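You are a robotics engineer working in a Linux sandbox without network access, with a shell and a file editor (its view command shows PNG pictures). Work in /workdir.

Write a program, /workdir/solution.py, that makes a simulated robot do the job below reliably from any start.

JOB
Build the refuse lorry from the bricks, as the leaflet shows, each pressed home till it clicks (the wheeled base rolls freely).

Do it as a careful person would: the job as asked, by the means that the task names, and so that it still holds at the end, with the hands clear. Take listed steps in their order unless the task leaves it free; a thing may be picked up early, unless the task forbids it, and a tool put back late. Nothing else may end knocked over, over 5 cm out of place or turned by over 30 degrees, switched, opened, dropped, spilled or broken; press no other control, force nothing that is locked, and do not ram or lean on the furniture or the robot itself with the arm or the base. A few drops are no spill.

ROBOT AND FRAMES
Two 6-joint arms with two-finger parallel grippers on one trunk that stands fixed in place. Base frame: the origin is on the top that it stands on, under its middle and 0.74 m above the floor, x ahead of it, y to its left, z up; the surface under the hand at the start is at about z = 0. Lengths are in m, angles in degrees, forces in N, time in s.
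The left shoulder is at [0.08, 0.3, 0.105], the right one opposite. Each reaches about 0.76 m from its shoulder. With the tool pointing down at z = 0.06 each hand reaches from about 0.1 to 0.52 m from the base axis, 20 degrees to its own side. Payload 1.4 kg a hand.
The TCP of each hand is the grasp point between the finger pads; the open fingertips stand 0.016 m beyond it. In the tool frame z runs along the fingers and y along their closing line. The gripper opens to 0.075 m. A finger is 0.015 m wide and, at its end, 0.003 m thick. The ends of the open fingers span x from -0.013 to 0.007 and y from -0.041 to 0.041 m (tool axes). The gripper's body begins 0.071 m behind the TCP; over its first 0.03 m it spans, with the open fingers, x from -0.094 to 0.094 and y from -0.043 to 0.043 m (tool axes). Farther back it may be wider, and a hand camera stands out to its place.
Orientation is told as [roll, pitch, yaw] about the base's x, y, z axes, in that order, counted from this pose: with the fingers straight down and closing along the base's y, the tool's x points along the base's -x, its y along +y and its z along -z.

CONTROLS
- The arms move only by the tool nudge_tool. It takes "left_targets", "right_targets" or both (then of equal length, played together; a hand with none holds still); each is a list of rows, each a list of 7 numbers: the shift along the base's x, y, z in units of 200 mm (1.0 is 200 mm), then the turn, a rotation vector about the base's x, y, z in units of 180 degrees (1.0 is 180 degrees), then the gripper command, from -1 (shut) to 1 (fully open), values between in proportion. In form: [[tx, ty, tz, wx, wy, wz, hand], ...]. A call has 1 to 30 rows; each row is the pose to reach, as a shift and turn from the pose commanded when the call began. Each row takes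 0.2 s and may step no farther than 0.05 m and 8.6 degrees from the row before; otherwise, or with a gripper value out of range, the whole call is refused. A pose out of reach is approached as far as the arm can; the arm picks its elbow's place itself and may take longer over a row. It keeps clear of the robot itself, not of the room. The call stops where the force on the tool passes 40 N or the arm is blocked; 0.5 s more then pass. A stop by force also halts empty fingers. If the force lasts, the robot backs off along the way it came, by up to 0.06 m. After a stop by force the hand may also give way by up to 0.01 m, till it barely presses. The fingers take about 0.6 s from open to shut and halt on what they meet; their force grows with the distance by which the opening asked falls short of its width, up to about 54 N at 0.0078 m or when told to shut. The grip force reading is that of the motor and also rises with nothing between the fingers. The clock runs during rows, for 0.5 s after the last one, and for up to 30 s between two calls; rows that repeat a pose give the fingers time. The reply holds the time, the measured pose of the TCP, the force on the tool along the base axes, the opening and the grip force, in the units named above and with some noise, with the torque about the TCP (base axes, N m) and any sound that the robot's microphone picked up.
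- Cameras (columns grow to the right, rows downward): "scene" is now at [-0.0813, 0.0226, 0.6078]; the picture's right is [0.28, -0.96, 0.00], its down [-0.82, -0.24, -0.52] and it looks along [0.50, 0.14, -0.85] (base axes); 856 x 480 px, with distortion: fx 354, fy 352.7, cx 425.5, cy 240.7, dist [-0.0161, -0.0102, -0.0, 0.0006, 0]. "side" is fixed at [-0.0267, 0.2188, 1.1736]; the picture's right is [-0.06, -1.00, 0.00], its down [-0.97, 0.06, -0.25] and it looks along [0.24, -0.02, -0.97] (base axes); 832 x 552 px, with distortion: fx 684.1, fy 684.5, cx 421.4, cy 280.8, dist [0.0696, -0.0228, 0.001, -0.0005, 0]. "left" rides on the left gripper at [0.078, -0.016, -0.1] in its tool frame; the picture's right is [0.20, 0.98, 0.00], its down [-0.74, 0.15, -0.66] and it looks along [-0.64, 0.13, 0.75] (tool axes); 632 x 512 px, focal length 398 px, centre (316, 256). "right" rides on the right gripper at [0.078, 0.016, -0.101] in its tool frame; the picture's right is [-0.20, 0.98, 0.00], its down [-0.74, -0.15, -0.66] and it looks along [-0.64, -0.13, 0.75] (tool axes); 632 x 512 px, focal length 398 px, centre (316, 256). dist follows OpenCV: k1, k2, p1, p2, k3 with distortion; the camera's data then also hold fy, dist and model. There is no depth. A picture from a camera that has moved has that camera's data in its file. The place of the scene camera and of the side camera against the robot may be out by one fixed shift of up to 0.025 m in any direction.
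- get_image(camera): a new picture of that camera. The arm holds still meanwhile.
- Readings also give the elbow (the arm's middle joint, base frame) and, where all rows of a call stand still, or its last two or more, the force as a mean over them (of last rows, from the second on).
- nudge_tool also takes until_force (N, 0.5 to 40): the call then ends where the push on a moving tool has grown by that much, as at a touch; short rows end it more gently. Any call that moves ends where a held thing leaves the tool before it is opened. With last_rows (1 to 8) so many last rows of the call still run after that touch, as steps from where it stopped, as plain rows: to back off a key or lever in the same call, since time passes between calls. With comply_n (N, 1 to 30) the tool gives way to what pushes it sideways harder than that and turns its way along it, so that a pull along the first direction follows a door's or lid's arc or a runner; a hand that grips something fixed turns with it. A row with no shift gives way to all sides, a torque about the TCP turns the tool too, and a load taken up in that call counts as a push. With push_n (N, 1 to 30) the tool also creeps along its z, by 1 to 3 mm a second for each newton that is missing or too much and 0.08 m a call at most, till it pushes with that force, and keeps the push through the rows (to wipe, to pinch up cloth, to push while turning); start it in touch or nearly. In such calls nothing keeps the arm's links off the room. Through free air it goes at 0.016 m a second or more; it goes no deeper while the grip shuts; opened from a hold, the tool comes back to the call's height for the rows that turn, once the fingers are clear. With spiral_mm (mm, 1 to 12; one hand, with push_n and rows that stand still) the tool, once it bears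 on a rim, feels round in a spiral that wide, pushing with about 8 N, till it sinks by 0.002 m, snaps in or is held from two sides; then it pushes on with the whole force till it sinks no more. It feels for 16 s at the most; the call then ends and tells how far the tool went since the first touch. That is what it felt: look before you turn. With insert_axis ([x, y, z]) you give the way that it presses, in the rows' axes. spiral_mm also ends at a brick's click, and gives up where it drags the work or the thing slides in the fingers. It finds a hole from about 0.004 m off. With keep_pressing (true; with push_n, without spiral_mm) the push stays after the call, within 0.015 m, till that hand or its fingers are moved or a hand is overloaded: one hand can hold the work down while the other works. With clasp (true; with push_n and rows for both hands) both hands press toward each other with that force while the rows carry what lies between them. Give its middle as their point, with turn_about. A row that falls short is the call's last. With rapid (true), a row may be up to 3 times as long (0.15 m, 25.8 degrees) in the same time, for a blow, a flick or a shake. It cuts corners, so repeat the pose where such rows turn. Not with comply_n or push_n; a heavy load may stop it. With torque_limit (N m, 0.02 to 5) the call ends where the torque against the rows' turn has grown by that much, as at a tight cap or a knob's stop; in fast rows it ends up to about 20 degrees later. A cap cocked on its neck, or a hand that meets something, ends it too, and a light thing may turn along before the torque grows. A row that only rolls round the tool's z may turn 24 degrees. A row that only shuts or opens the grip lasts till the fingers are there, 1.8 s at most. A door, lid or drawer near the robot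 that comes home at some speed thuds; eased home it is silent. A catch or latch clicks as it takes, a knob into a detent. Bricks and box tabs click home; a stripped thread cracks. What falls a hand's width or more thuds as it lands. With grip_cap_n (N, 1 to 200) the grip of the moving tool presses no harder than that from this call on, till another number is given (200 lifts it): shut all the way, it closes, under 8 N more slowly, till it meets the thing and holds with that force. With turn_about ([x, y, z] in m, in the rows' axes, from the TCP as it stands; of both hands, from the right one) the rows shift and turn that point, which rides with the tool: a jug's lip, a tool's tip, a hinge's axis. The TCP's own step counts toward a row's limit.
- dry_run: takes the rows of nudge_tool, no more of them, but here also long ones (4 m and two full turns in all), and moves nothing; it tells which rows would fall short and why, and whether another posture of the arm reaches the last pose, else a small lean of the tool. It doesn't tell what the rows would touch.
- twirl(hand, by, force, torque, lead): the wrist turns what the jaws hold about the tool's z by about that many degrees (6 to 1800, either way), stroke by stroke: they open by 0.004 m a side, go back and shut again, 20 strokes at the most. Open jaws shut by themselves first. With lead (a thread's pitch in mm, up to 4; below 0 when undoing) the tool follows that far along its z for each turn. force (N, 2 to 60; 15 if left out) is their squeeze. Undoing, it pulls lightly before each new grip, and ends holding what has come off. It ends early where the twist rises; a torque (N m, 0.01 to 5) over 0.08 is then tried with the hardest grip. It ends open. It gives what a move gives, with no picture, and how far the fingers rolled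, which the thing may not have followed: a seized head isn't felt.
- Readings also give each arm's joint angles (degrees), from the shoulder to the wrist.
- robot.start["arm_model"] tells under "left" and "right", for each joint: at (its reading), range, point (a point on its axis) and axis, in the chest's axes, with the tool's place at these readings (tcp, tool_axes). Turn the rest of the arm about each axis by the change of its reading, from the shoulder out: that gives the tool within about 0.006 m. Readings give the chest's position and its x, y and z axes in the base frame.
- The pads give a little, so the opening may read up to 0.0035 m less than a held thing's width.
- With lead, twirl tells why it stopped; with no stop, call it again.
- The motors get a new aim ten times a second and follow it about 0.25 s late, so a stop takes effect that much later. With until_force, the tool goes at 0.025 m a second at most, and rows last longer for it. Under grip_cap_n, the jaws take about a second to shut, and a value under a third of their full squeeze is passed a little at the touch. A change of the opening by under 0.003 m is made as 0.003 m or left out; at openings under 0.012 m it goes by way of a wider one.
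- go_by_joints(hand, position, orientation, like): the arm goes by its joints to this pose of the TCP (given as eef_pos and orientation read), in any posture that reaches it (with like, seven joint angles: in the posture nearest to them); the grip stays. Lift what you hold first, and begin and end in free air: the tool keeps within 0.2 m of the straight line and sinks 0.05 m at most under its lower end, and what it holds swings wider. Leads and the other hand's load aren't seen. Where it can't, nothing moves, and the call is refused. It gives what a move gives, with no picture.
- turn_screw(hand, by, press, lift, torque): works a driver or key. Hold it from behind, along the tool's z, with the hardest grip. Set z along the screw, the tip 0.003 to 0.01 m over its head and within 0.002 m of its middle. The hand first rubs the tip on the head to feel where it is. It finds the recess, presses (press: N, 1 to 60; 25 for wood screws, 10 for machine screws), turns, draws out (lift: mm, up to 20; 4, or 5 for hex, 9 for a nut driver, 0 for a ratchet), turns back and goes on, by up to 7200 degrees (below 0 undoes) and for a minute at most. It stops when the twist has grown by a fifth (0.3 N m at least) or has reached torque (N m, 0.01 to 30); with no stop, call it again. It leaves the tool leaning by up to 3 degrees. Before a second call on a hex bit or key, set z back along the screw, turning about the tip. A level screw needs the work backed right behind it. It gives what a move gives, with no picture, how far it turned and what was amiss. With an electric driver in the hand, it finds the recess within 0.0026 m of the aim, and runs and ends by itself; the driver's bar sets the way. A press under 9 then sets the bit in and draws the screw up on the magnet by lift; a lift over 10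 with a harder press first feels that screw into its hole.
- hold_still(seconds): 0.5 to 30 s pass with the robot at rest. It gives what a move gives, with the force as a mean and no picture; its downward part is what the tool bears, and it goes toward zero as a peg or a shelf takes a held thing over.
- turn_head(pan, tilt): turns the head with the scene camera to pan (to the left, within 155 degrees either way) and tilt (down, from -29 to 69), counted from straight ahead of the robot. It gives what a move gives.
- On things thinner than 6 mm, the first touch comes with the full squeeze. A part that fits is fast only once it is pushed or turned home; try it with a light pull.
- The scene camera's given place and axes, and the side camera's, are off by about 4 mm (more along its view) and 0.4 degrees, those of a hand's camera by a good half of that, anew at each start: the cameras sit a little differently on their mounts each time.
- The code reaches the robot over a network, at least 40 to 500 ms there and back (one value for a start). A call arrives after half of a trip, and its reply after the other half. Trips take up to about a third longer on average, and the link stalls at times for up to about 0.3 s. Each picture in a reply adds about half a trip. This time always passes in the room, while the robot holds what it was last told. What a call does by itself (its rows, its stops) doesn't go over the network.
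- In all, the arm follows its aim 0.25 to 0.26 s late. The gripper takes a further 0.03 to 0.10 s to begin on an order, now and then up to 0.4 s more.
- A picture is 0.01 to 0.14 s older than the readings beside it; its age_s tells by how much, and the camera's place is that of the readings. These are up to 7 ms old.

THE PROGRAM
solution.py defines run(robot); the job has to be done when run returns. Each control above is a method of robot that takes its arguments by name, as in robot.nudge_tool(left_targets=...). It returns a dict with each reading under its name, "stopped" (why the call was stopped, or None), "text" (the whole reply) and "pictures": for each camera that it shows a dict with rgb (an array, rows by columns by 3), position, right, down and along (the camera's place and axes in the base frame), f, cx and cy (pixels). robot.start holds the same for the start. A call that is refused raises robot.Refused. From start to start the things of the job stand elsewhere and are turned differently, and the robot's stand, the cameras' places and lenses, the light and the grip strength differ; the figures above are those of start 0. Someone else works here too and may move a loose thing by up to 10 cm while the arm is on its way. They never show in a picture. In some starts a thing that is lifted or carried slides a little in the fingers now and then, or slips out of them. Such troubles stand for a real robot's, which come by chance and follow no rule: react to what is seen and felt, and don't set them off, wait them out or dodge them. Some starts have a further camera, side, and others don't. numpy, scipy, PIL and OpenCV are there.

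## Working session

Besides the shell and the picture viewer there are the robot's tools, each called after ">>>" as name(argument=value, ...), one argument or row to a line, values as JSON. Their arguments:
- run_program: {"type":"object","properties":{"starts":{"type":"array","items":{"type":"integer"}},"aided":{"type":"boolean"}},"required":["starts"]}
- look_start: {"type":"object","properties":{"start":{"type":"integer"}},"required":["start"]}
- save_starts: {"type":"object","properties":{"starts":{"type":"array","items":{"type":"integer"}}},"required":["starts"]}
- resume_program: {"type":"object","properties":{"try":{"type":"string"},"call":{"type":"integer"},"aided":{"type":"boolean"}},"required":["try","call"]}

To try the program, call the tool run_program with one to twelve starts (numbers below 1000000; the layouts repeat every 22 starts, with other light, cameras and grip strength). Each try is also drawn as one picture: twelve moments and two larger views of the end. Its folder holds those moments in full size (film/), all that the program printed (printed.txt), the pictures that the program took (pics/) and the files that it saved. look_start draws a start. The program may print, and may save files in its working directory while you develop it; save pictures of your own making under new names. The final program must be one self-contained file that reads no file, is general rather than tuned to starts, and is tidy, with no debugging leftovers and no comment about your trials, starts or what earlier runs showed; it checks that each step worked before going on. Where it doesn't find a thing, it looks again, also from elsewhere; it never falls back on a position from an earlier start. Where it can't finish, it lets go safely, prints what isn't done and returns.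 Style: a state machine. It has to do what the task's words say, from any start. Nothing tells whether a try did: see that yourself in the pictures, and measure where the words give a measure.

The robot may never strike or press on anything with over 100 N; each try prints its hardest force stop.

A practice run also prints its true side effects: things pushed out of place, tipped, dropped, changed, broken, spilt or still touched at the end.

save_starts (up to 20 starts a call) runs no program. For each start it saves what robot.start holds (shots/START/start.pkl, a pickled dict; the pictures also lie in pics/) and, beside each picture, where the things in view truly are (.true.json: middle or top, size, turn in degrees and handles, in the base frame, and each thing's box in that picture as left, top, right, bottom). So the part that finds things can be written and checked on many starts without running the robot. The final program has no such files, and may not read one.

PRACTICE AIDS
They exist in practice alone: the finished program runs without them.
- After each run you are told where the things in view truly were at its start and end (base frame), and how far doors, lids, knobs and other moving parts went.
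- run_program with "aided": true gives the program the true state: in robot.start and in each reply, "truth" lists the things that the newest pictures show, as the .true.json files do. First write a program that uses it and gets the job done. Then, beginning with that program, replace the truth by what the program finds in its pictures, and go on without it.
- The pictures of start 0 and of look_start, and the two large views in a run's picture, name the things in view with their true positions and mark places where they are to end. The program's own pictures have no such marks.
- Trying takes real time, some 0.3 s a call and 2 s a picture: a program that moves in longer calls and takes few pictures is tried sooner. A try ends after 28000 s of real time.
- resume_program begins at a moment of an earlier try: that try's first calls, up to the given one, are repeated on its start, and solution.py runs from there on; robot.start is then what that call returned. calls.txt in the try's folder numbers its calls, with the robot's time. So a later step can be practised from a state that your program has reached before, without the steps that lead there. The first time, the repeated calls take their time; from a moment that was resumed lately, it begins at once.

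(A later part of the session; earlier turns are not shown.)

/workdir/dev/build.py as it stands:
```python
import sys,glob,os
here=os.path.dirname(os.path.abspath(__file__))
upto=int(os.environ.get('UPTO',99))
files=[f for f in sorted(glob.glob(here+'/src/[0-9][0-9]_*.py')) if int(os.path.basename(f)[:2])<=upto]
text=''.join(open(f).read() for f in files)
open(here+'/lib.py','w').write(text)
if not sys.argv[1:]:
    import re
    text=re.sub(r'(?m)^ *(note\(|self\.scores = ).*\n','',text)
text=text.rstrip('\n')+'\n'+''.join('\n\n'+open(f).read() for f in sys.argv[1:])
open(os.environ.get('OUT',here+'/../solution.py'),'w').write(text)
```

```bash
cd /workdir; python3 dev/build.py; cat dev/src/50_arm.py
```

```text
# ---------------------------------------------------------------- one arm

def joint_path(stops):
    """Joint readings from stop to stop, with a pause at each so that no corner is cut."""
    path = []
    for start, end in zip(stops, stops[1:]):
        count = int(np.abs((end - start) / [5, 5, 5, 7, 7, 7]).max() / DEG) + 1
        path += [start + (end - start) * (i + 1) / count for i in range(count)] + [end]
    return path


def tucked(swing, twist=0.0):
    return np.array([swing, -15 * DEG, 5 * DEG, -10 * DEG, 0, twist])


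PARKED = np.array([0, -10, -45, -10, 0, 0]) * DEG


class Load:
    """A thing in the hand; seat is its pose in the tool frame."""

    SNUG = np.diag(np.square([0.25 * MM] * 3 + [0.35 * DEG] * 3))
    SLIDING = np.diag(np.square([4 * MM, 1.5 * MM, 4 * MM, 0.8 * DEG, 6 * DEG, 0.8 * DEG]))

    def __init__(self, thing, seat):
        self.thing, self.seat, self.score = thing, seat, None
        self.reference = None

    def balls(self):
        corners = self.thing.shape.corners()
        low, high = corners.min(0), corners.max(0)
        grid = [np.linspace(a, b, int((b - a) / 0.02) + 2) for a, b in zip(low, high)]
        points = apply(self.seat, list(itertools.product(*grid)))
        return np.c_[points, np.zeros(len(points))]

    def sits_well(self):
        """Whether a part is held squarely enough, and near enough to its middle, to be built in."""
        kind, tool = self.thing.kind, inv(self.seat)
        tips = apply(tool, TIP * UP)
        aside = -tips[:2] @ tool[:2, 0]
        low, high = (5 * MM, 15 * MM) if kind.height > PLATE else (-2.5 * MM, 4 * MM)
        near, far = (-2 * MM, 4.5 * MM) if kind.width < 20 * MM else (-8 * MM, 7 * MM)
        return tool[2, 2] < -np.cos(5 * DEG) and low < tips[2] < high and near < aside < far

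    def sight(self, view, mount, screens=()):
        """Fits the thing in a picture: where it sat before or, failing that, wherever it may have slid."""
        shape, fit = self.thing.shape, Fit(inv(mount) @ self.seat)
        if self.reference is not None:
            fit = view.fit(shape, self.reference, self.reference, self.SNUG, screens, (3, 3, 2, 2))
        if self.reference is None or fit.share > 0.3 and fit.score < self.score - 0.1:
            to_thing = adjoint(inv(self.seat))
            starts = [inv(mount) @ pose(ry(turn * DEG), (0, 0, sink * MM)) @ self.seat
                      for turn in (0, -6, 6, -14, 14) for sink in (-3, 0, 4, 9)]
            starts = sorted((view.slide(shape, start, 30, screens) for start in starts), key=lambda s: -s[0])
            rival = max((view.fit(shape, start, inv(mount) @ self.seat, to_thing @ self.SLIDING @ to_thing.T, screens)
                         for _, start in starts[:4]), key=lambda found: found.score)
            if rival.score > fit.score + 0.05:
                fit, self.reference, self.score = rival, rival.seen, rival.score
        self.seat = mount @ fit.seen
        return fit


class Arm:
    """Moves one arm in terms of its joint readings, making up for the joints' friction."""

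    def __init__(self, robot, side, world):
        self.robot, self.side, self.world = robot, side, world
        self.foot = np.r_[robot.start["arm_model"][side]["point"][0][:2], robot.start["chest position"][2]]
        self.other, self.load = None, None
        self.slack, self.grip = np.zeros(6), 1.0
        self.trail, self.chance = [], np.random.default_rng(0)
        self.break_away = np.tile([1, 1, 1, 0.9, 1.15, 1.0], (2, 1)) * DEG
        self.pulse, self.skew, self.at_rest = None, np.zeros(6), False
        self.take(robot.start)
        self.aim = self.q.copy()
        mount = inv(forward(self.q, self.foot)) @ camera_pose(robot.start["pictures"][side])
        self.calibration = Calibration(world.estimate, self.foot, mount, self.q)

    def take(self, reply):
        roll, pitch, yaw = np.array(reply[self.side + "_orientation"]) * DEG
        self.q = inverse(pose(rz(yaw) @ ry(pitch) @ rx(roll) @ DOWN, reply[self.side + "_eef_pos"]), self.foot)
        self.gap = reply[self.side + "_finger_gap"]
        self.force = np.array(reply[self.side + "_contact_force"])
        self.world.listen(reply)
        self.at_rest = False
        return reply

    def tool(self):
        return self.calibration.tool(self.q, self.slack)

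    def solve(self, T, margin=0.0):
        """The readings at which the TCP truly has the pose T, or None where it cannot."""
        q = self.calibration.readings_for(T)
        if q is None or (q < LOWEST + margin).any() or (q > HIGHEST - margin).any():
            return None
        return q

    def eased(self, T):
        """The pose T, leaning outward as far as the wrist's range demands."""
        q = self.calibration.readings_for(T)
        if q is None:
            return T
        lean = rz(q[0])[:, 1] * -max(q[3] - HIGHEST[3] + 1 * DEG, 0)
        return pose(exp6(np.r_[0, 0, 0, lean])[:3, :3] @ T[:3, :3], T[:3, 3])

    def look(self, background=None):
        """A picture, with the load fitted in it; background is a thing that may hide a part of the load."""
        view = View(self.robot.get_image(camera=self.side)["pictures"][self.side])
        view.calibration, view.slack = self.calibration, self.slack
        view.q = inverse(view.camera @ inv(self.calibration.stated_mount), self.foot)
        # The camera's stated place tells the joints more finely than the readings do, but a little askew.
        if self.at_rest:
            self.skew = view.q - self.q
        self.q = view.q - self.skew
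        self.learn_friction()
        if not self.calibration.fingers_seen and self.gap > OPENING - 0.5 * MM:
            self.calibration.learn_seat(view)
        mount = self.calibration.mount()
        view.camera = self.calibration.tool(view.q, self.slack) @ mount
        view.screens = [solid.moved(inv(mount)) for solid in finger_solids(self.gap)]
        view.last_row = int(0.8 * view.height)
        if self.load is not None:
            solids = [] if background is None else background.shape.solids
            view.load = self.load.sight(view, mount, [s.moved(inv(view.camera) @ background.place()) for s in solids])
            view.screens += [solid.moved(view.load.seen) for solid in self.load.thing.shape.solids]
            if self.load.thing.shape.studs:
                studs = np.array(self.load.thing.shape.studs) - UP * STUD / 2
                view.screens.append(box_round(studs, np.array([STUD_OUTER, STUD_OUTER, STUD / 2])).moved(view.load.seen))
        return view

    # Keeping clear of things.

    def bulk(self):
        """Two boxes round the arm as it stands parked, which it does whenever the other one moves."""
        points, axes, T = chain(PARKED, self.foot)
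        links = link_balls(points, axes)[:, :3]
        column = np.r_[links[:3], [self.foot * [1, 1, 0]]]
        reach = np.r_[links[2:], apply(T, hand_balls(self.gap, self.side)[:, :3])]
        return [box_round(group, 0.045) for group in (column, reach)]

    def obstacles(self, margin, without=()):
        room, wary = self.world.room, self.world.wary
        things = [(thing.bulk(), margin + (4 * MM + wary / 2) * (thing.kind is BASE))
                  for thing in self.world.things if thing not in without]
        return Obstacles((room.fixtures, margin + room.doubt + wary), (room.plates, margin),
                         (room.mast + self.other.bulk(), 20 * MM + wary), *things)

    def balls(self, gap=None, load=None):
        """The hand, with its load, as balls in the tool frame."""
        balls, load = hand_balls(self.gap if gap is None else gap, self.side), load or self.load
        return balls if load is None else np.r_[balls, load.balls()]

    def lowest(self, T, balls):
        return (apply(T, balls[:, :3])[:, 2] - balls[:, 3]).min()

    def clearances(self, q, balls, obstacles, floor=None):
        """The room that the arm has at q from each obstacle, from a floor and from its own upper arm."""
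        floor = self.world.floor() if floor is None else floor
        points, axes, T = self.calibration.chain(q)
        hand = np.c_[apply(T, balls[:, :3]), balls[:, 3]]
        return np.r_[obstacles.clearances(np.r_[hand, link_balls(points, axes)]), (hand[:, 2] - hand[:, 3]).min() - floor,
                     self.elbow_room(points, hand) - 48 * MM - self.world.wary, outreach(q) - 50 * MM]

    def clearance(self, q, balls, obstacles, floor=None):
        return self.clearances(q, balls, obstacles, floor).min()

    def elbow_room(self, points, hand):
        ways = ((points[0] * [1, 1, 0], points[0]), (points[1], points[2]))
        return min((segment_distance(hand[:, :3], a, b) - hand[:, 3]).min() for a, b in ways)

    def permits(self, path):
        """Asks the robot, where the hand comes near its body, whether it would follow a path."""
        body, balls = Obstacles((self.world.room.mast + self.other.bulk(), 0)), hand_balls(OPENING, self.side)
        for q in path:
            points, _, T = chain(q, self.foot)
            hand = np.c_[apply(T, balls[:, :3]), balls[:, 3]]
            if min(self.elbow_room(points, hand) - 40 * MM, body.clearances(hand).min()) < 50 * MM:
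                chosen = [path[i] for i in np.unique(np.linspace(0, len(path) - 1, 30).round().astype(int))]
                reply = self.robot.dry_run(**{self.side + "_targets": self.rows(chosen)})
                return "every row is in reach" in reply["text"]
        return True

    @staticmethod
    def detours(start, goal):
        """Stops by way of which the arm may get from start to goal, the plainest first."""
        yield []
        for back in (10, 20):
            lift = np.array([0, -back * DEG, 0, 0, 0, 0])
            yield from ([start + lift], [goal + lift], [start + lift, goal + lift])
        for first, second in itertools.product((start[5], goal[5]), repeat=2):
            yield [tucked(start[0], first), tucked(goal[0], second)]

    def ways(self, goal):
        """The stops of free paths to the readings goal. Close to its two ends a path may be as cramped as they are."""
        balls, obstacles = self.balls(), self.obstacles(15 * MM)
        ends = [(end, self.clearances(end, balls, obstacles)) for end in (self.q, goal)]

        def clear(stops):
            for q in joint_path(stops):
                needs = [room - 2 * MM + 0.04 * max(np.abs(q - end).max() - 0.1, 0) for end, room in ends]
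                if (self.clearances(q, balls, obstacles) < np.minimum(np.minimum(*needs), 0)).any():
                    return False
            return True

        def way_out(end):
            stops = np.clip(end + self.chance.normal(0, 20 * DEG, (150, 6)), LOWEST, HIGHEST)
            return next(([stop] for stop in stops if self.clearance(stop, balls, obstacles) > 10 * MM
                         and clear([end, stop])), [])

        for attempt in range(14):
            first = [self.q] + ([] if attempt == 0 else self.trail if attempt % 6 == 3 else way_out(self.q))
            last = (way_out(goal) if attempt else []) + [goal]
            yield from itertools.islice(filter(clear, (first + stops + last for stops in self.detours(first[-1], last[0]))), 2)

    def travel(self, goal, onward=()):
        """Goes to the readings goal through free air; onward is the way that is to follow from there."""
        for stops in itertools.islice(self.ways(goal), 3 if onward else 8):
            if self.permits(joint_path(stops) + list(onward)):
                self.trail = stops[-2::-1][:4]
                return self.cross([self.q] + joint_path(stops))
        raise Trouble(f"the {self.side} arm has no free way")

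    def cross(self, path):
        """Follows a path that should be free; if the arm meets something after all, it goes back the way it came."""
        try:
            self.follow(path[1:])
        except Bump:
            self.world.bumps += 1
            self.follow(path[np.abs(path - self.q).max(1).argmin()::-1])
            raise

    def reaches(self, goal):
        """Tries to go to the readings goal, and tells whether it got there."""
        try:
            self.travel(goal)
        except Bump:
            raise
        except Trouble:
            note("reaches:", __import__("sys").exc_info()[1])
            self.settle()
            return False
        return True

    def hover_for(self, T, rise, balls, obstacles):
        """A pose, higher by rise, from which the hand can come straight to the pose T; or None."""
        for back in (UP, UP - T[:3, 2], -T[:3, 2])[:1 if T[2, 2] < -0.999 else 3]:
            stops = [shift(*back / back[2] * rise * share) @ T for share in (0, 0.2, 0.45, 1)]
            readings = (self.solve(stop, 2 * DEG) for stop in stops)
            if all(q is not None and self.clearance(q, balls, obstacles, -1 * MM) > 0 for q in readings):
                return stops[-1]
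        return None

    def is_parked(self):
        return np.abs(self.q - PARKED).max() < 3 * DEG

    def park(self):
        if not self.is_parked():
            self.travel(PARKED)

    def vantage(self, point, twist, pitch, roll=0, distance=0.075):
        """Free readings from which the camera has a point before the fingertips; or None."""
        R = rz(bearing(point - self.foot)) @ ry(pitch * DEG) @ rx(roll * DEG) @ rz(twist * DEG) @ DOWN
        q = self.solve(pose(R, point - R @ [0, 0, distance]))
        free = q is not None and self.clearance(q, self.balls(), self.obstacles(15 * MM)) > 0
        return q if free else None

    def rise(self, height):
        """Lifts the hand straight up or, where that is out of reach, by the shoulder alone."""
        if height < 0:
            return
        try:
            path = self.line(self.tool(), self.eased(shift(z=height) @ self.tool()), 0.01)
        except Trouble:
            lever = np.linalg.norm((self.tool()[:3, 3] - self.foot)[:2])
            path = joint_path([self.q, self.q - [0, height / max(lever, 0.25), 0, 0, 0, 0]])
        self.follow(path)

    def set_down(self):
        """Lowers a load on to whatever is under it, lets go and rises."""
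        if self.load is not None:
            balls = self.load.balls()[:, :3]
            sinking = (shift(z=-depth) @ self.tool() for depth in np.arange(0, 0.4, 3 * MM))
            below = self.obstacles(0.0)
            end = next(T for T in sinking if min(below.distance(apply(T, balls)).min(), apply(T, balls)[:, 2].min()) < 0)
            self.glide(end, 0.006)
            self.load = None
            self.set_gap(self.gap + 16 * MM)
            self.rise(60 * MM)

    # Moving.

    def rows(self, aims):
        """Joint aims as the robot's rows; a turn is counted on past half a revolution."""
        origin, turn, rows = forward(self.aim, self.foot), np.zeros(3), []
        for T in (forward(aim, self.foot) for aim in aims):
            short = rotvec(T[:3, :3] @ origin[:3, :3].T) / np.pi
            long = short - 2 * short / max(np.linalg.norm(short), 1e-9)
            turn = long if np.linalg.norm(long - turn) < np.linalg.norm(short - turn) else short
            rows.append(np.r_[(T[:3, 3] - origin[:3, 3]) / 0.2, turn, self.grip].tolist())
        return rows

    def send(self, aims):
        """Plays joint aims, one a row, splitting rows and calls where they would be too long."""
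        steps, last, self.pulse = [], self.aim, None
        for aim in aims:
            step = log6(inv(forward(last, self.foot)) @ forward(aim, self.foot))
            count = int(max(np.linalg.norm(step[:3]) / 0.042, np.linalg.norm(step[3:]) / (7.5 * DEG))) + 1
            steps += [last + (aim - last) * (i + 1) / count for i in range(count)]
            last = aim
        while steps:
            turns = np.array([np.linalg.norm(row[3:6]) for row in self.rows(steps[:30])])
            count = len(turns) if turns.max() < 0.9 else int(np.argmax(turns >= 0.9))
            reply = self.take(self.robot.nudge_tool(**{self.side + "_targets": self.rows(steps[:count])}))
            self.aim, steps = steps[count - 1], steps[count:]
            if reply["stopped"] or "out of reach" in reply["text"]:
                self.aim = self.q.copy()
                why = reply["stopped"] or "out of reach"
                raise (Bump if "force" in why or "blocked" in why else Trouble)(f"the {self.side} arm fell short: {why}")

    def follow(self, path, press=0.0):
        """Runs through joint readings, pressing down with a force; each aim leads by the lag of the moving joints."""
        aims, last, lead = [], self.q, np.zeros(6)
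        for q in path:
            moving = np.abs(q - last) > 0.12 * DEG
            lead = np.where(moving, np.sign(q - last), lead)
            last = np.where(moving, q, last)
            aim = self.leaning(q, press) + lead * FRICTION_LAG
            aim[0] += lead[0] * 0.18 * DEG
            aims.append(np.clip(aim, LOWEST - 1.5 * DEG, HIGHEST + 0.5 * DEG))
        self.slack = np.where(lead != 0, lead, self.slack)
        self.send(aims)

    def glide(self, end, pace=0.01):
        self.follow(self.line(self.tool(), end, pace))

    def settle(self):
        """Aims at where the arm is, which stops its creeping and rids the aim of its gathered error."""
        T = forward(self.q, self.foot)
        angles = Rotation.from_matrix(T[:3, :3] @ DOWN).as_euler("xyz", degrees=True)
        try:
            aim = self.q
            self.take(self.robot.go_by_joints(hand=self.side, position=T[:3, 3].tolist(), orientation=angles.tolist()))
            self.aim = aim
        except self.robot.Refused:
            self.send([self.q] * 3)
        self.at_rest = True

    def lift_a_little(self, height):
        """Lifts the hand by the shoulder alone, aiming higher and higher till it has come up."""
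        start, turn = self.q, height / np.linalg.norm((self.tool()[:3, 3] - self.foot)[:2])
        for extra in np.arange(0, 3, 0.5) * DEG:
            self.follow([start - [0, turn + extra, 0, 0, 0, 0]] * 3)
            if start[1] - self.q[1] > 0.7 * turn:
                break
        self.settle()

    def flick(self, change):
        """Turns the wrist's three joints by small angles; the smallest need a pulse that breaks their friction."""
        start, change = self.q, np.r_[0, 0, 0, change]
        way = np.sign(change)
        self.slack = np.where(way != 0, way, self.slack)
        if np.abs(change).max() > 0.7 * DEG:
            return self.send([start] + [start + change + way * FRICTION_LAG * 1.1] * 4 + [start + change])
        kick = way * self.break_away[(way > 0).astype(int), np.arange(6)]
        self.send([start, start + kick + change / 0.45, start + change / 2])
        self.pulse = start, change

    def learn_friction(self):
        """Sets the next pulses by how far the last one has turned the joints."""
        if self.pulse is not None:
            (start, change), self.pulse = self.pulse, None
            way = np.sign(change)
            moved, which = way * (self.q - start), ((way > 0).astype(int), np.arange(6))
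            short = np.where(moved < 0.25 * np.abs(change), 0.2 * DEG,
                             np.clip(np.abs(change) - moved, -0.15 * DEG, 0.15 * DEG))
            self.break_away[which] = np.clip(self.break_away[which] + short * np.abs(way), 0.5 * DEG, 2.2 * DEG)
            note("    flick", change[3:] / DEG, (self.q - start)[3:] / DEG, self.break_away[which][3:] / DEG)

    def readings(self, T):
        q = self.solve(T)
        if q is None:
            raise Trouble("a pose is out of reach")
        return q

    def line(self, start, end, pace):
        """Joint readings along the straight way between two true poses."""
        step = log6(inv(start) @ end)
        count = int(max(np.linalg.norm(step[:3]) / pace, np.linalg.norm(step[3:]) / (6 * DEG))) + 1
        return [self.readings(between(start, end, (i + 1) / count)) for i in range(count)]

    def leaning(self, q, force, point=None):
        """The aim at which the arm, held at the readings q, presses down with a force at a point or its fingertips."""
        point = apply(self.calibration.tool(q), TIP * UP) if point is None else point
        return q - self.calibration.jacobian(q, point)[2] * force / STIFFNESS

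    def touch_down(self, stoop):
        """Lets the hand down by the shoulder alone till it bears lightly. Returns the readings to lean from."""
        q = self.q + [0, stoop + 1.1 * DEG, 0, 0, 0, 0]
        self.send([self.q, (self.q + q) / 2, q] + [q + [0, 0.7 * DEG, 0, 0, 0, 0]] * 4)
        return q

    def tipping(self, point):
        """The turns of the joints that tip the hand outward about a point, for each radian."""
        return np.linalg.solve(self.calibration.jacobian(self.q, point), np.r_[0, 0, 0, -rz(self.q[0])[:, 1]])

    def bear_down(self, q, point, force, tip=0.0):
        """Leans on a point till the force is read or the point gives way, tipping the hand outward meanwhile."""
        asked, height, turn = 4.0, self.tool()[2, 3], self.tipping(point) * tip
        more = force - 8 - asked
        for _ in range(4):
            ramp = np.r_[np.linspace(asked, asked + more, int(more / 4) + 2)[1:], [asked + more] * 2]
            self.send([self.leaning(q, push, point) + turn * min(push / 28, 1) for push in ramp])
            asked, more = asked + more, min(force - self.force[2], force + 10 - asked - more)
            note("  lean", round(asked), self.world.clicks, self.force, (self.q - q) / DEG)
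            note("  sank", round((height - self.tool()[2, 3]) / MM, 1))
            if more < 2 or height - self.tool()[2, 3] > 18 * MM:
                break

    def ask_gap(self, gap):
        self.grip = float(np.clip(2 * gap / OPENING - 1, -1, 1))

    def set_gap(self, gap):
        self.ask_gap(gap)
        self.send([self.q] * 5)

    def correction(self, have, want, q=None):
        """The turns of the shoulder and the wrist that bring a pose that rides on the hand to another."""
        miss = np.r_[want[:3, 3] - have[:3, 3], rotvec(want[:3, :3] @ have[:3, :3].T)[2]]
        J = self.calibration.jacobian(self.q if q is None else q, have[:3, 3])
        return np.linalg.solve(J[np.ix_([0, 1, 2, 5], [1, 3, 4, 5])], miss)
```

```bash
cd /workdir; cat dev/src/40_kinematics.py dev/src/44_room.py dev/src/60_search.py
```

```text
# ---------------------------------------------------------------- the arm's kinematics, bulk and calibration

# Joints: swing, shoulder, elbow, wrist pitch, wrist roll, twist.
# At zero the upper arm is upright, the forearm level and the tool points down.
LOWEST = np.array([-140, -86, -66, -176, -86, -116]) * DEG
HIGHEST = np.array([140, 116, 76, -3, 86, 116]) * DEG
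STIFFNESS = np.array([80.0, 80.0, 80.0, 10.0, 10.0, 10.0])
FRICTION_LAG = np.array([0.4, 0.95, 0.75, 0.62, 0.66, 0.6]) * DEG
UPPER_ARM, FOREARM = np.array([0, 0, 0.264]), np.array([0.245, 0, 0.06])
WRIST, HAND = np.array([0, 0, -0.074]), np.array([-0.044, 0, -0.1663])
SHOULDER_OUT = 0.02
TIP, OPENING = 16 * MM, 75 * MM


def chain(q, foot):
    """Points on the six joint axes, the axes, and the pose of the TCP."""
    swung = rz(q[0])
    shoulder = foot + swung[:, 0] * SHOULDER_OUT
    elbow = shoulder + swung @ ry(q[1]) @ UPPER_ARM
    wrist = elbow + swung @ ry(q[1] + q[2]) @ FOREARM
    pitched = swung @ ry(q[1] + q[2] + q[3])
    knuckle = wrist + pitched @ WRIST
    R = pitched @ rx(q[4]) @ rz(q[5])
    points = np.array([foot, shoulder, elbow, wrist, knuckle, knuckle])
    axes = np.array([UP, swung[:, 1], swung[:, 1], swung[:, 1], pitched[:, 0], R[:, 2]])
    return points, axes, pose(R @ DOWN, knuckle + R @ HAND)


def outreach(q):
    """How far the knuckle is ahead of the swing's axis; on that axis a pose no longer tells the swing."""
    return SHOULDER_OUT + sum(link[0] * np.cos(pitch) + link[2] * np.sin(pitch)
                              for link, pitch in zip((UPPER_ARM, FOREARM, WRIST), np.cumsum(q[1:4])))


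def forward(q, foot):
    return chain(q, foot)[2]


def jacobian(q, foot, point):
    points, axes, _ = chain(q, foot)
    return np.vstack([np.cross(axes, point - points).T, axes.T])


def inverse(T, foot):
    """The joint angles for a pose of the TCP, or None where it is beyond the arm's length."""
    R = T[:3, :3] @ DOWN
    knuckle = T[:3, 3] - R @ HAND - foot
    swing = np.arctan2(knuckle[1], knuckle[0])
    R = rz(-swing) @ R
    pitch = np.arctan2(R[0, 2], R[2, 2])
    out = np.hypot(knuckle[0], knuckle[1]) - SHOULDER_OUT - WRIST[2] * np.sin(pitch)
    high = knuckle[2] - WRIST[2] * np.cos(pitch)
    upper, fore, span = UPPER_ARM[2], np.hypot(FOREARM[0], FOREARM[2]), np.hypot(out, high)
    if not upper - fore < span < upper + fore:
        return None
    shoulder = np.arctan2(out, high) - np.arccos((upper ** 2 + span ** 2 - fore ** 2) / (2 * upper * span))
    elbow = np.arccos((span ** 2 - upper ** 2 - fore ** 2) / (2 * upper * fore)) - np.arctan2(FOREARM[0], FOREARM[2])
    return np.array([swing, shoulder, elbow, pitch - shoulder - elbow,
                     -np.arcsin(np.clip(R[1, 2], -1, 1)), np.arctan2(R[1, 0], R[1, 1])])


def finger_solids(gap):
    """The two fingers in the tool frame, each as a slim end and a thick root."""
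    end = [(7, 0, 16), (7, 3, 16), (-7.5, 0, 16), (-7.5, 3, 16), (7, 0.5, -15), (7, 7, -15), (-31, 1, -15), (-31, 4, -15)]
    root = end[4:] + [(7, 3, -65), (7, 24, -65), (7, 24, -50), (-60, 3, -52), (-60, 12, -52), (-60, 3, -71), (-60, 20, -71)]
    return [Solid(np.array(part) * [MM, side * MM, MM] + [0, side * gap / 2, 0])
            for side in (-1, 1) for part in (end, root)]


def fingertips():
    """The outline of the open fingers' ends, as the hand's camera sees it."""
    shape = Shape()
    for side in (-1, 1):
        outline = np.array([(6.3, 6.2, -4.1), (6.3, 2.6, 15.9), (5.4, 0.1, 15.7), (-5.1, -0.1, 15.2), (-23.8, 0.3, -5.7)])
        outline = outline * [MM, side * MM, MM] + [0, side * OPENING / 2, 0]
        for a, b in zip(outline, outline[1:]):
            shape.line(a, b)
    return shape


def hand_balls(gap, side):
    """Balls (x, y, z, radius) in the tool frame that fill the fingers, the gripper and the camera."""
    out = 1 if side == "right" else -1
    balls = [(x, y, -75, 22) for x in (-72, -43, -14) for y in (-24, 24)]
    balls += [(-44, 0, -110, 34), (-44, 0, -150, 34), (-44, 0, -185, 40)]
    balls += [(20, 10 * out, -100, 12), (48, 13 * out, -100, 12), (80, 16 * out, -103, 24)]
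    blade = [(14, -6, 2), (7, -10, 2.5), (-1, -16, 3), (-10, -23, 4), (-21, -30, 6), (-37, -40, 9), (-56, -68, 14)]
    for (z, far, radius), sign in itertools.product(blade, (-1, 1)):
        balls += [(x, sign * (gap / MM / 2 + radius - 0.5), z, radius) for x in np.linspace(7 - radius, far, 4)]
    return np.array(balls) * MM


def link_balls(points, axes):
    """Balls along the upper arm, the forearm and the wrist's outboard motor, given the joints' axes."""
    _, shoulder, elbow, wrist, knuckle, _ = points
    bulge = elbow + (wrist - elbow) * 0.2 + 0.035 * UP
    centres = [shoulder + t * (elbow - shoulder) for t in (0.5, 0.75, 1.0)]
    centres += [bulge + t * (wrist - bulge) for t in (0, 0.33, 0.67, 1)]
    centres += [(wrist + knuckle) / 2 + 0.04 * axes[4], knuckle + 0.058 * axes[4]]
    return np.c_[centres, [0.045] * 3 + [0.042] * 6]


def segment_distance(points, a, b):
    along = np.clip((points - a) @ (b - a) / ((b - a) @ (b - a)), 0, 1)
    return np.linalg.norm(points - a - np.outer(along, b - a), axis=1)


class Filter:
    """A Kalman filter over the errors of both arms and the places of all things."""

    def __init__(self):
        self.mean, self.covariance = np.zeros(0), np.zeros((0, 0))

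    def add(self, mean, covariance):
        index = len(self.mean) + np.arange(len(mean))
        self.mean = np.r_[self.mean, mean]
        self.covariance = block_diag(self.covariance, covariance)
        return index

    def loosen(self, index, spread):
        self.covariance[index, index] += np.square(spread)

    def spread(self, index, slopes):
        return slopes @ self.covariance[np.ix_(index, index)] @ slopes.T

    def update(self, index, slopes, spread, information, pull):
        """Takes in a measurement, in information form, of a deviation whose covariance was spread."""
        after = np.linalg.inv(information + np.linalg.inv(spread))
        gain = self.covariance[:, index] @ slopes.T @ np.linalg.inv(spread)
        self.mean += gain @ after @ pull
        self.covariance -= gain @ (spread - after) @ gain.T
        self.covariance = (self.covariance + self.covariance.T) / 2


class Calibration:
    """How the hand and its camera truly lie for given joint readings.

    The unknowns are the joints' offsets, their sag under the arm's weight and their play, a shift and
    a lean of the whole arm, and the camera's seat. They follow from sights of things that rest on the table.
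    """

    JOINTS, SHIFT, LEAN, SEAT = slice(0, 15), slice(15, 18), slice(18, 20), slice(20, 26)
    SPREAD = np.r_[np.r_[1.5, 1.5, 1.5, 3, 3, 3, 0.7, 0.5, 0.5, [0.1] * 6] * DEG,
                   [2.5 * MM] * 3, [0.6 * DEG] * 2, [2.5 * MM] * 3, [0.3 * DEG] * 3]
    EXPECTED = np.r_[np.zeros(9), -0.18 * DEG, np.zeros(9), -0.8 * DEG, np.zeros(6)]
    DRIFT = np.r_[0, [0.02 * DEG] * 5, np.zeros(20)]
    JITTER = np.array([0.1, 0.1, 0.12, 0.15, 0.12, 0.1]) * DEG
    FLOOR = np.array([0.3 * MM] * 3 + [0.15 * DEG] * 3)

    def __init__(self, estimate, foot, mount, first):
        self.estimate, self.stated_foot, self.stated_mount = estimate, foot, mount
        # The TCP itself is read nearly right in the first pose, which ties the shift to the joints' errors.
        tie = np.eye(len(self.SPREAD))
        tcp = forward(first, foot)[:3, 3]
        tie[self.SHIFT, self.JOINTS] = -jacobian(first, foot, tcp)[:3] @ self.terms(first, 0)
        tie[self.SHIFT, self.LEAN] = -adjoint(shift(*foot - tcp))[:3, 3:5]
        self.index = estimate.add(tie @ self.EXPECTED, tie @ np.diag(self.SPREAD ** 2) @ tie.T)
        self.fingers_seen = False

    @staticmethod
    def terms(q, slack):
        """The joint errors that each of the joints' unknowns brings about."""
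        sag = np.zeros((6, 3))
        sag[1:4] = np.diag([np.sin(q[1]) - 0.4, np.cos(q[1] + q[2]) - 0.9, np.sin(q[1] + q[2] + q[3])])
        return np.hstack([np.eye(6), sag, np.eye(6) * slack])

    def error(self, q, slack=0.0):
        return self.terms(q, slack) @ self.estimate.mean[self.index[self.JOINTS]]

    def stand(self):
        """How the whole arm is shifted and leans."""
        mean = self.estimate.mean[self.index]
        return shift(*self.stated_foot) @ exp6(np.r_[mean[self.SHIFT], mean[self.LEAN], 0]) @ shift(*-self.stated_foot)

    def mount(self):
        return self.stated_mount @ exp6(self.estimate.mean[self.index[self.SEAT]])

    def chain(self, q, slack=0.0):
        points, axes, T = chain(q + self.error(q, slack), self.stated_foot)
        stand = self.stand()
        return apply(stand, points), axes @ stand[:3, :3].T, stand @ T

    def tool(self, q, slack=0.0):
        return self.chain(q, slack)[2]

    def jacobian(self, q, point):
        points, axes, _ = self.chain(q)
        return np.vstack([np.cross(axes, point - points).T, axes.T])

    def readings_for(self, T):
        q = inverse(inv(self.stand()) @ T, self.stated_foot)
        return None if q is None else q - self.error(q - self.error(q))

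    def learn_seat(self, view):
        """Where the open fingers show in a picture tells how the camera sits on the hand."""
        shape, expected, index = fingertips(), inv(self.mount()), self.index[self.SEAT]
        slopes = -adjoint(inv(expected))
        spread = self.estimate.spread(index, slopes) + np.diag(self.FLOOR ** 2)
        fit = view.fit(shape, view.slide(shape, expected, 30)[1], expected, spread + np.diag(self.FLOOR ** 2))
        if fit.score > 0.8:
            self.estimate.update(index, slopes, spread, fit.information, fit.pull(expected))
            self.fingers_seen = True

    def effects(self, q, slack, seen):
        """How the unknowns shift a pose in the camera's frame, and the covariance of what they leave out."""
        place = self.tool(q, slack) @ self.mount() @ seen
        turn = np.kron(np.eye(2), place[:3, :3].T)
        by_joints = turn @ self.jacobian(q, place[:3, 3])
        noise = by_joints @ np.diag(self.JITTER ** 2) @ by_joints.T + np.diag(self.FLOOR ** 2)
        by_stand = adjoint(inv(place) @ shift(*self.stated_foot))[:, :5]
        return -np.c_[by_joints @ self.terms(q, slack), by_stand, adjoint(inv(seen))], noise


# ---------------------------------------------------------------- the room

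class Trouble(Exception):
    """A step did not go as planned."""


class Bump(Trouble):
    """An arm was stopped by something that it met."""


class Room:
    """The table, the walls round it, the leaflet and the robot's own fixed parts, from the head's pictures."""

    CELL, SURE = 4 * MM, 8 * MM
    LEAFLET_WIDTH, LEAFLET_DEPTH, LEAFLET_HEIGHT = 0.42, 0.149, 0.257
    BINS_HEIGHT = 0.22

    def __init__(self, views, feet):
        self.views, self.feet = views, feet
        self.doubt = 30 * MM
        self.plates = [box((-0.036, -0.101, 0), (0.036, 0.101, 0.01)).moved(shift(*foot[:2])) for foot in feet]
        self.mast = [box((-0.045, -0.045, 0), (0.045, 0.045, 0.09)), box((-0.03, -0.03, 0), (0.03, 0.03, 0.6)),
                     box((-0.17, -0.1, 0.5), (0.06, 0.1, 0.75))]
        self.measure()

    def is_table(self, points):
        return np.any([view.sample(view.colours["table"], points) for view in self.views], axis=0)

    def measure(self):
        axis = np.arange(-1.2, 1.2, self.CELL)
        grid = np.dstack(np.meshgrid(axis, axis, indexing="ij") + (np.zeros((len(axis),) * 2),))
        mask = cv2.morphologyEx(self.is_table(grid).astype(np.uint8), cv2.MORPH_OPEN, np.ones((4, 4)))
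        _, labels, stats, _ = cv2.connectedComponentsWithStats(mask)
        largest = 1 + stats[1:, cv2.CC_STAT_AREA].argmax()
        points = grid[labels == largest]
        turn = wrap(cv2.minAreaRect(points[:, :2].astype(np.float32))[2] * DEG, np.pi / 2)
        self.frame = flat(0, 0, turn)
        self.low, self.high = np.percentile(apply(inv(self.frame), points), [0.1, 99.9], axis=0)
        if not 0.5 < (self.high - self.low)[:2].min() <= (self.high - self.low)[:2].max() < 1.8:
            raise Trouble("the table's edges are not clear to see")
        self.fixtures = self.walls() + [self.find_leaflet()]

    def walls(self):
        """The edges away from the robot count as walls; behind the left arm stand bins, higher than the table."""
        own = apply(inv(self.frame), self.feet)
        walls = [box((-2, 0, -2), (self.low[0], 2, self.BINS_HEIGHT)).moved(self.frame)]
        for axis, sign in itertools.product((0, 1), (-1, 1)):
            edge = (self.high if sign > 0 else self.low)[axis]
            if sign > 0 or own[:, axis].min() - edge > 0.25:
                low, high = np.full(3, -2.0), np.full(3, 2.0)
                (low if sign > 0 else high)[axis] = edge
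                walls.append(box(low, high).moved(self.frame))
        return walls

    def on_table(self, points, inset=0.0):
        local = apply(inv(self.frame), points)[..., :2]
        return ((local > self.low[:2] + inset) & (local < self.high[:2] - inset)).all(-1)

    def is_open(self, points, margin=0.0):
        """Which of these points on the table have nothing fixed within the margin."""
        fixed = Obstacles((self.fixtures + self.plates + self.mast, margin))
        level = points.reshape(-1, 3) * [1, 1, 0] + 5 * MM * UP
        return self.on_table(points, margin) & (fixed.distance(level) > 0).reshape(points.shape[:-1])

    def find_leaflet(self):
        """Its foot is the stretch of its width that has the table before it and hides the table behind it."""
        xs, ys = np.arange(0.15, 1.0, self.CELL), np.arange(-1.0, 1.0, self.CELL)
        grid = np.dstack(np.meshgrid(xs, ys, indexing="ij") + (np.zeros((len(xs), len(ys))),))
        span = int(self.LEAFLET_WIDTH / self.CELL)
        best = (-1, None)
        for turn in np.arange(-30, 30.1, 1.0) * DEG:
            points = grid @ rz(turn).T
            table = self.is_table(points)
            hidden = ~table & self.on_table(points, 0.01)
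            step = cv2.blur((table[:-2] & hidden[2:]).astype(np.float32), (span, 2))
            i, j = np.unravel_index(step.argmax(), step.shape)
            best = max(best, (step[i, j], pose(rz(turn), points[i + 1, j])), key=lambda found: found[0])
        if best[0] < 0.35:
            raise Trouble("the leaflet is not in sight")
        half = self.LEAFLET_WIDTH / 2 + 10 * MM
        side = [(-10 * MM, 0), (self.LEAFLET_DEPTH - 10 * MM, self.LEAFLET_HEIGHT), (0.3, self.LEAFLET_HEIGHT), (0.3, 0)]
        return Solid([(x, y, z) for x, z in side for y in (-half, half)]).moved(best[1])

    def register(self, things):
        """Shifts the head's camera so that the bright parts fall on their colours, then measures anew."""
        bright = [thing for thing in things if thing.kind.colour not in ("dark", "pale")]
        if len(bright) < 5:
            return
        steps = np.arange(-33, 34, 3) * MM
        shifts = np.array(list(itertools.product(steps, repeat=3)))
        votes = np.zeros(len(shifts))
        for view, colour in itertools.product(self.views, {thing.kind.colour for thing in bright}):
            soft = cv2.GaussianBlur(view.colours[colour].astype(np.float32), (0, 0), 5)
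            for thing in (thing for thing in bright if thing.kind.colour == colour):
                votes += view.sample(soft, apply(thing.place(), UP * thing.kind.height * 0.6) - shifts)
        for view in self.views:
            view.camera = shift(*shifts[votes.argmax()]) @ view.camera
        self.doubt = self.SURE
        self.measure()


# ---------------------------------------------------------------- searching the table

class Scout:
    """Picks, for one arm, the poses from which its camera sees most of what still needs a look."""

    STANCES = [(0.22, 0.13, 15), (0.27, 0.15, -5), (0.36, 0.16, -12), (0.46, 0.15, -20), (0.55, 0.14, -30)]

    def __init__(self, arm):
        self.arm, self.world = arm, arm.world
        poses = [pose(rz(swing * DEG) @ ry(pitch * DEG) @ rx(roll * DEG) @ rz(twist * DEG) @ DOWN,
                      arm.foot * [1, 1, 0] + rz(swing * DEG) @ [out, 0, high])
                 for swing in range(-120, 121, 15) for out, high, pitch in self.STANCES
                 for twist, roll in ((-90, -10), (-45, 10), (0, 0), (45, -10), (90, 10))]
        self.stances = [q for q in map(arm.solve, poses) if q is not None]
        self.visited = []

    def covers(self, q, cells):
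        camera = self.arm.calibration.tool(q) @ self.arm.calibration.mount()
        local = apply(inv(camera), cells)
        across, down = np.abs(local[:, 0]) / local[:, 2], local[:, 1] / local[:, 2]
        framed = (across < 0.62) & (down > -0.48) & ((down < -0.15) | (across < 0.13) & (down < 0.2))
        return framed & (local[:, 2] > 0) & (np.linalg.norm(local, axis=1) < min(World.RANGE - 0.04, 2.2 * camera[2, 3]))

    def aimed(self, cells, weights):
        """Readings, drawn by chance, from which the camera looks right at one of these cells."""
        arm, chance, found = self.arm, np.random.default_rng(self.world.looks), []
        for cell in chance.choice(cells, 600, p=weights / weights.sum()):
            pitch, roll, twist = chance.uniform((-65, -45, -112), (45, 45, 112)) * DEG
            R = rz(bearing(cell - arm.foot)) @ ry(pitch) @ rx(roll) @ rz(twist) @ DOWN
            sight = apply(arm.calibration.mount(), unit(np.array([0, -0.3, 1])) * chance.uniform(0.22, 0.32))
            T = pose(R, cell - R @ sight)
            if T[2, 3] > 0.09:
                found.append(arm.solve(T))
        return [q for q in found if q is not None]

    def best(self):
        """The gain and the readings of the most telling pose that is free: a stance or, once these run low, any."""
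        arm, wanted = self.arm, self.world.unseen > 0.01
        cells, weights = self.world.cells[wanted], self.world.unseen[wanted]
        if not len(cells):
            return 0.0, None
        own = np.linalg.norm(cells - arm.foot, axis=1) < np.linalg.norm(cells - arm.other.foot, axis=1) + 0.1
        weights = weights * np.where(own, 1.0, 0.1)
        best = self.best_of(self.stances, cells, weights)
        if best[0] < 10:
            best = self.best_of(self.stances + self.aimed(cells, weights), cells, weights)
        return best

    def best_of(self, readings, cells, weights):
        arm = self.arm
        gains = np.array([weights[self.covers(q, cells)].sum() for q in readings])
        gains /= 1 + np.abs((readings - arm.q) * [1, 1, 1, 0.3, 0.3, 0.3]).sum(1) / 3
        for q in self.visited:
            gains *= np.where(np.abs(readings - q).max(1) < 12 * DEG, 0.2, 1.0)
        balls, obstacles = arm.balls(), arm.obstacles(15 * MM)
        return next(((gains[i], readings[i]) for i in np.argsort(-gains)
                     if arm.clearance(readings[i], balls, obstacles) > 5 * MM), (0.0, None))

    def visit(self, q):
        self.visited.append(q)
        self.arm.other.park()
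        if self.arm.reaches(q):
            self.world.survey(self.arm.look())
```

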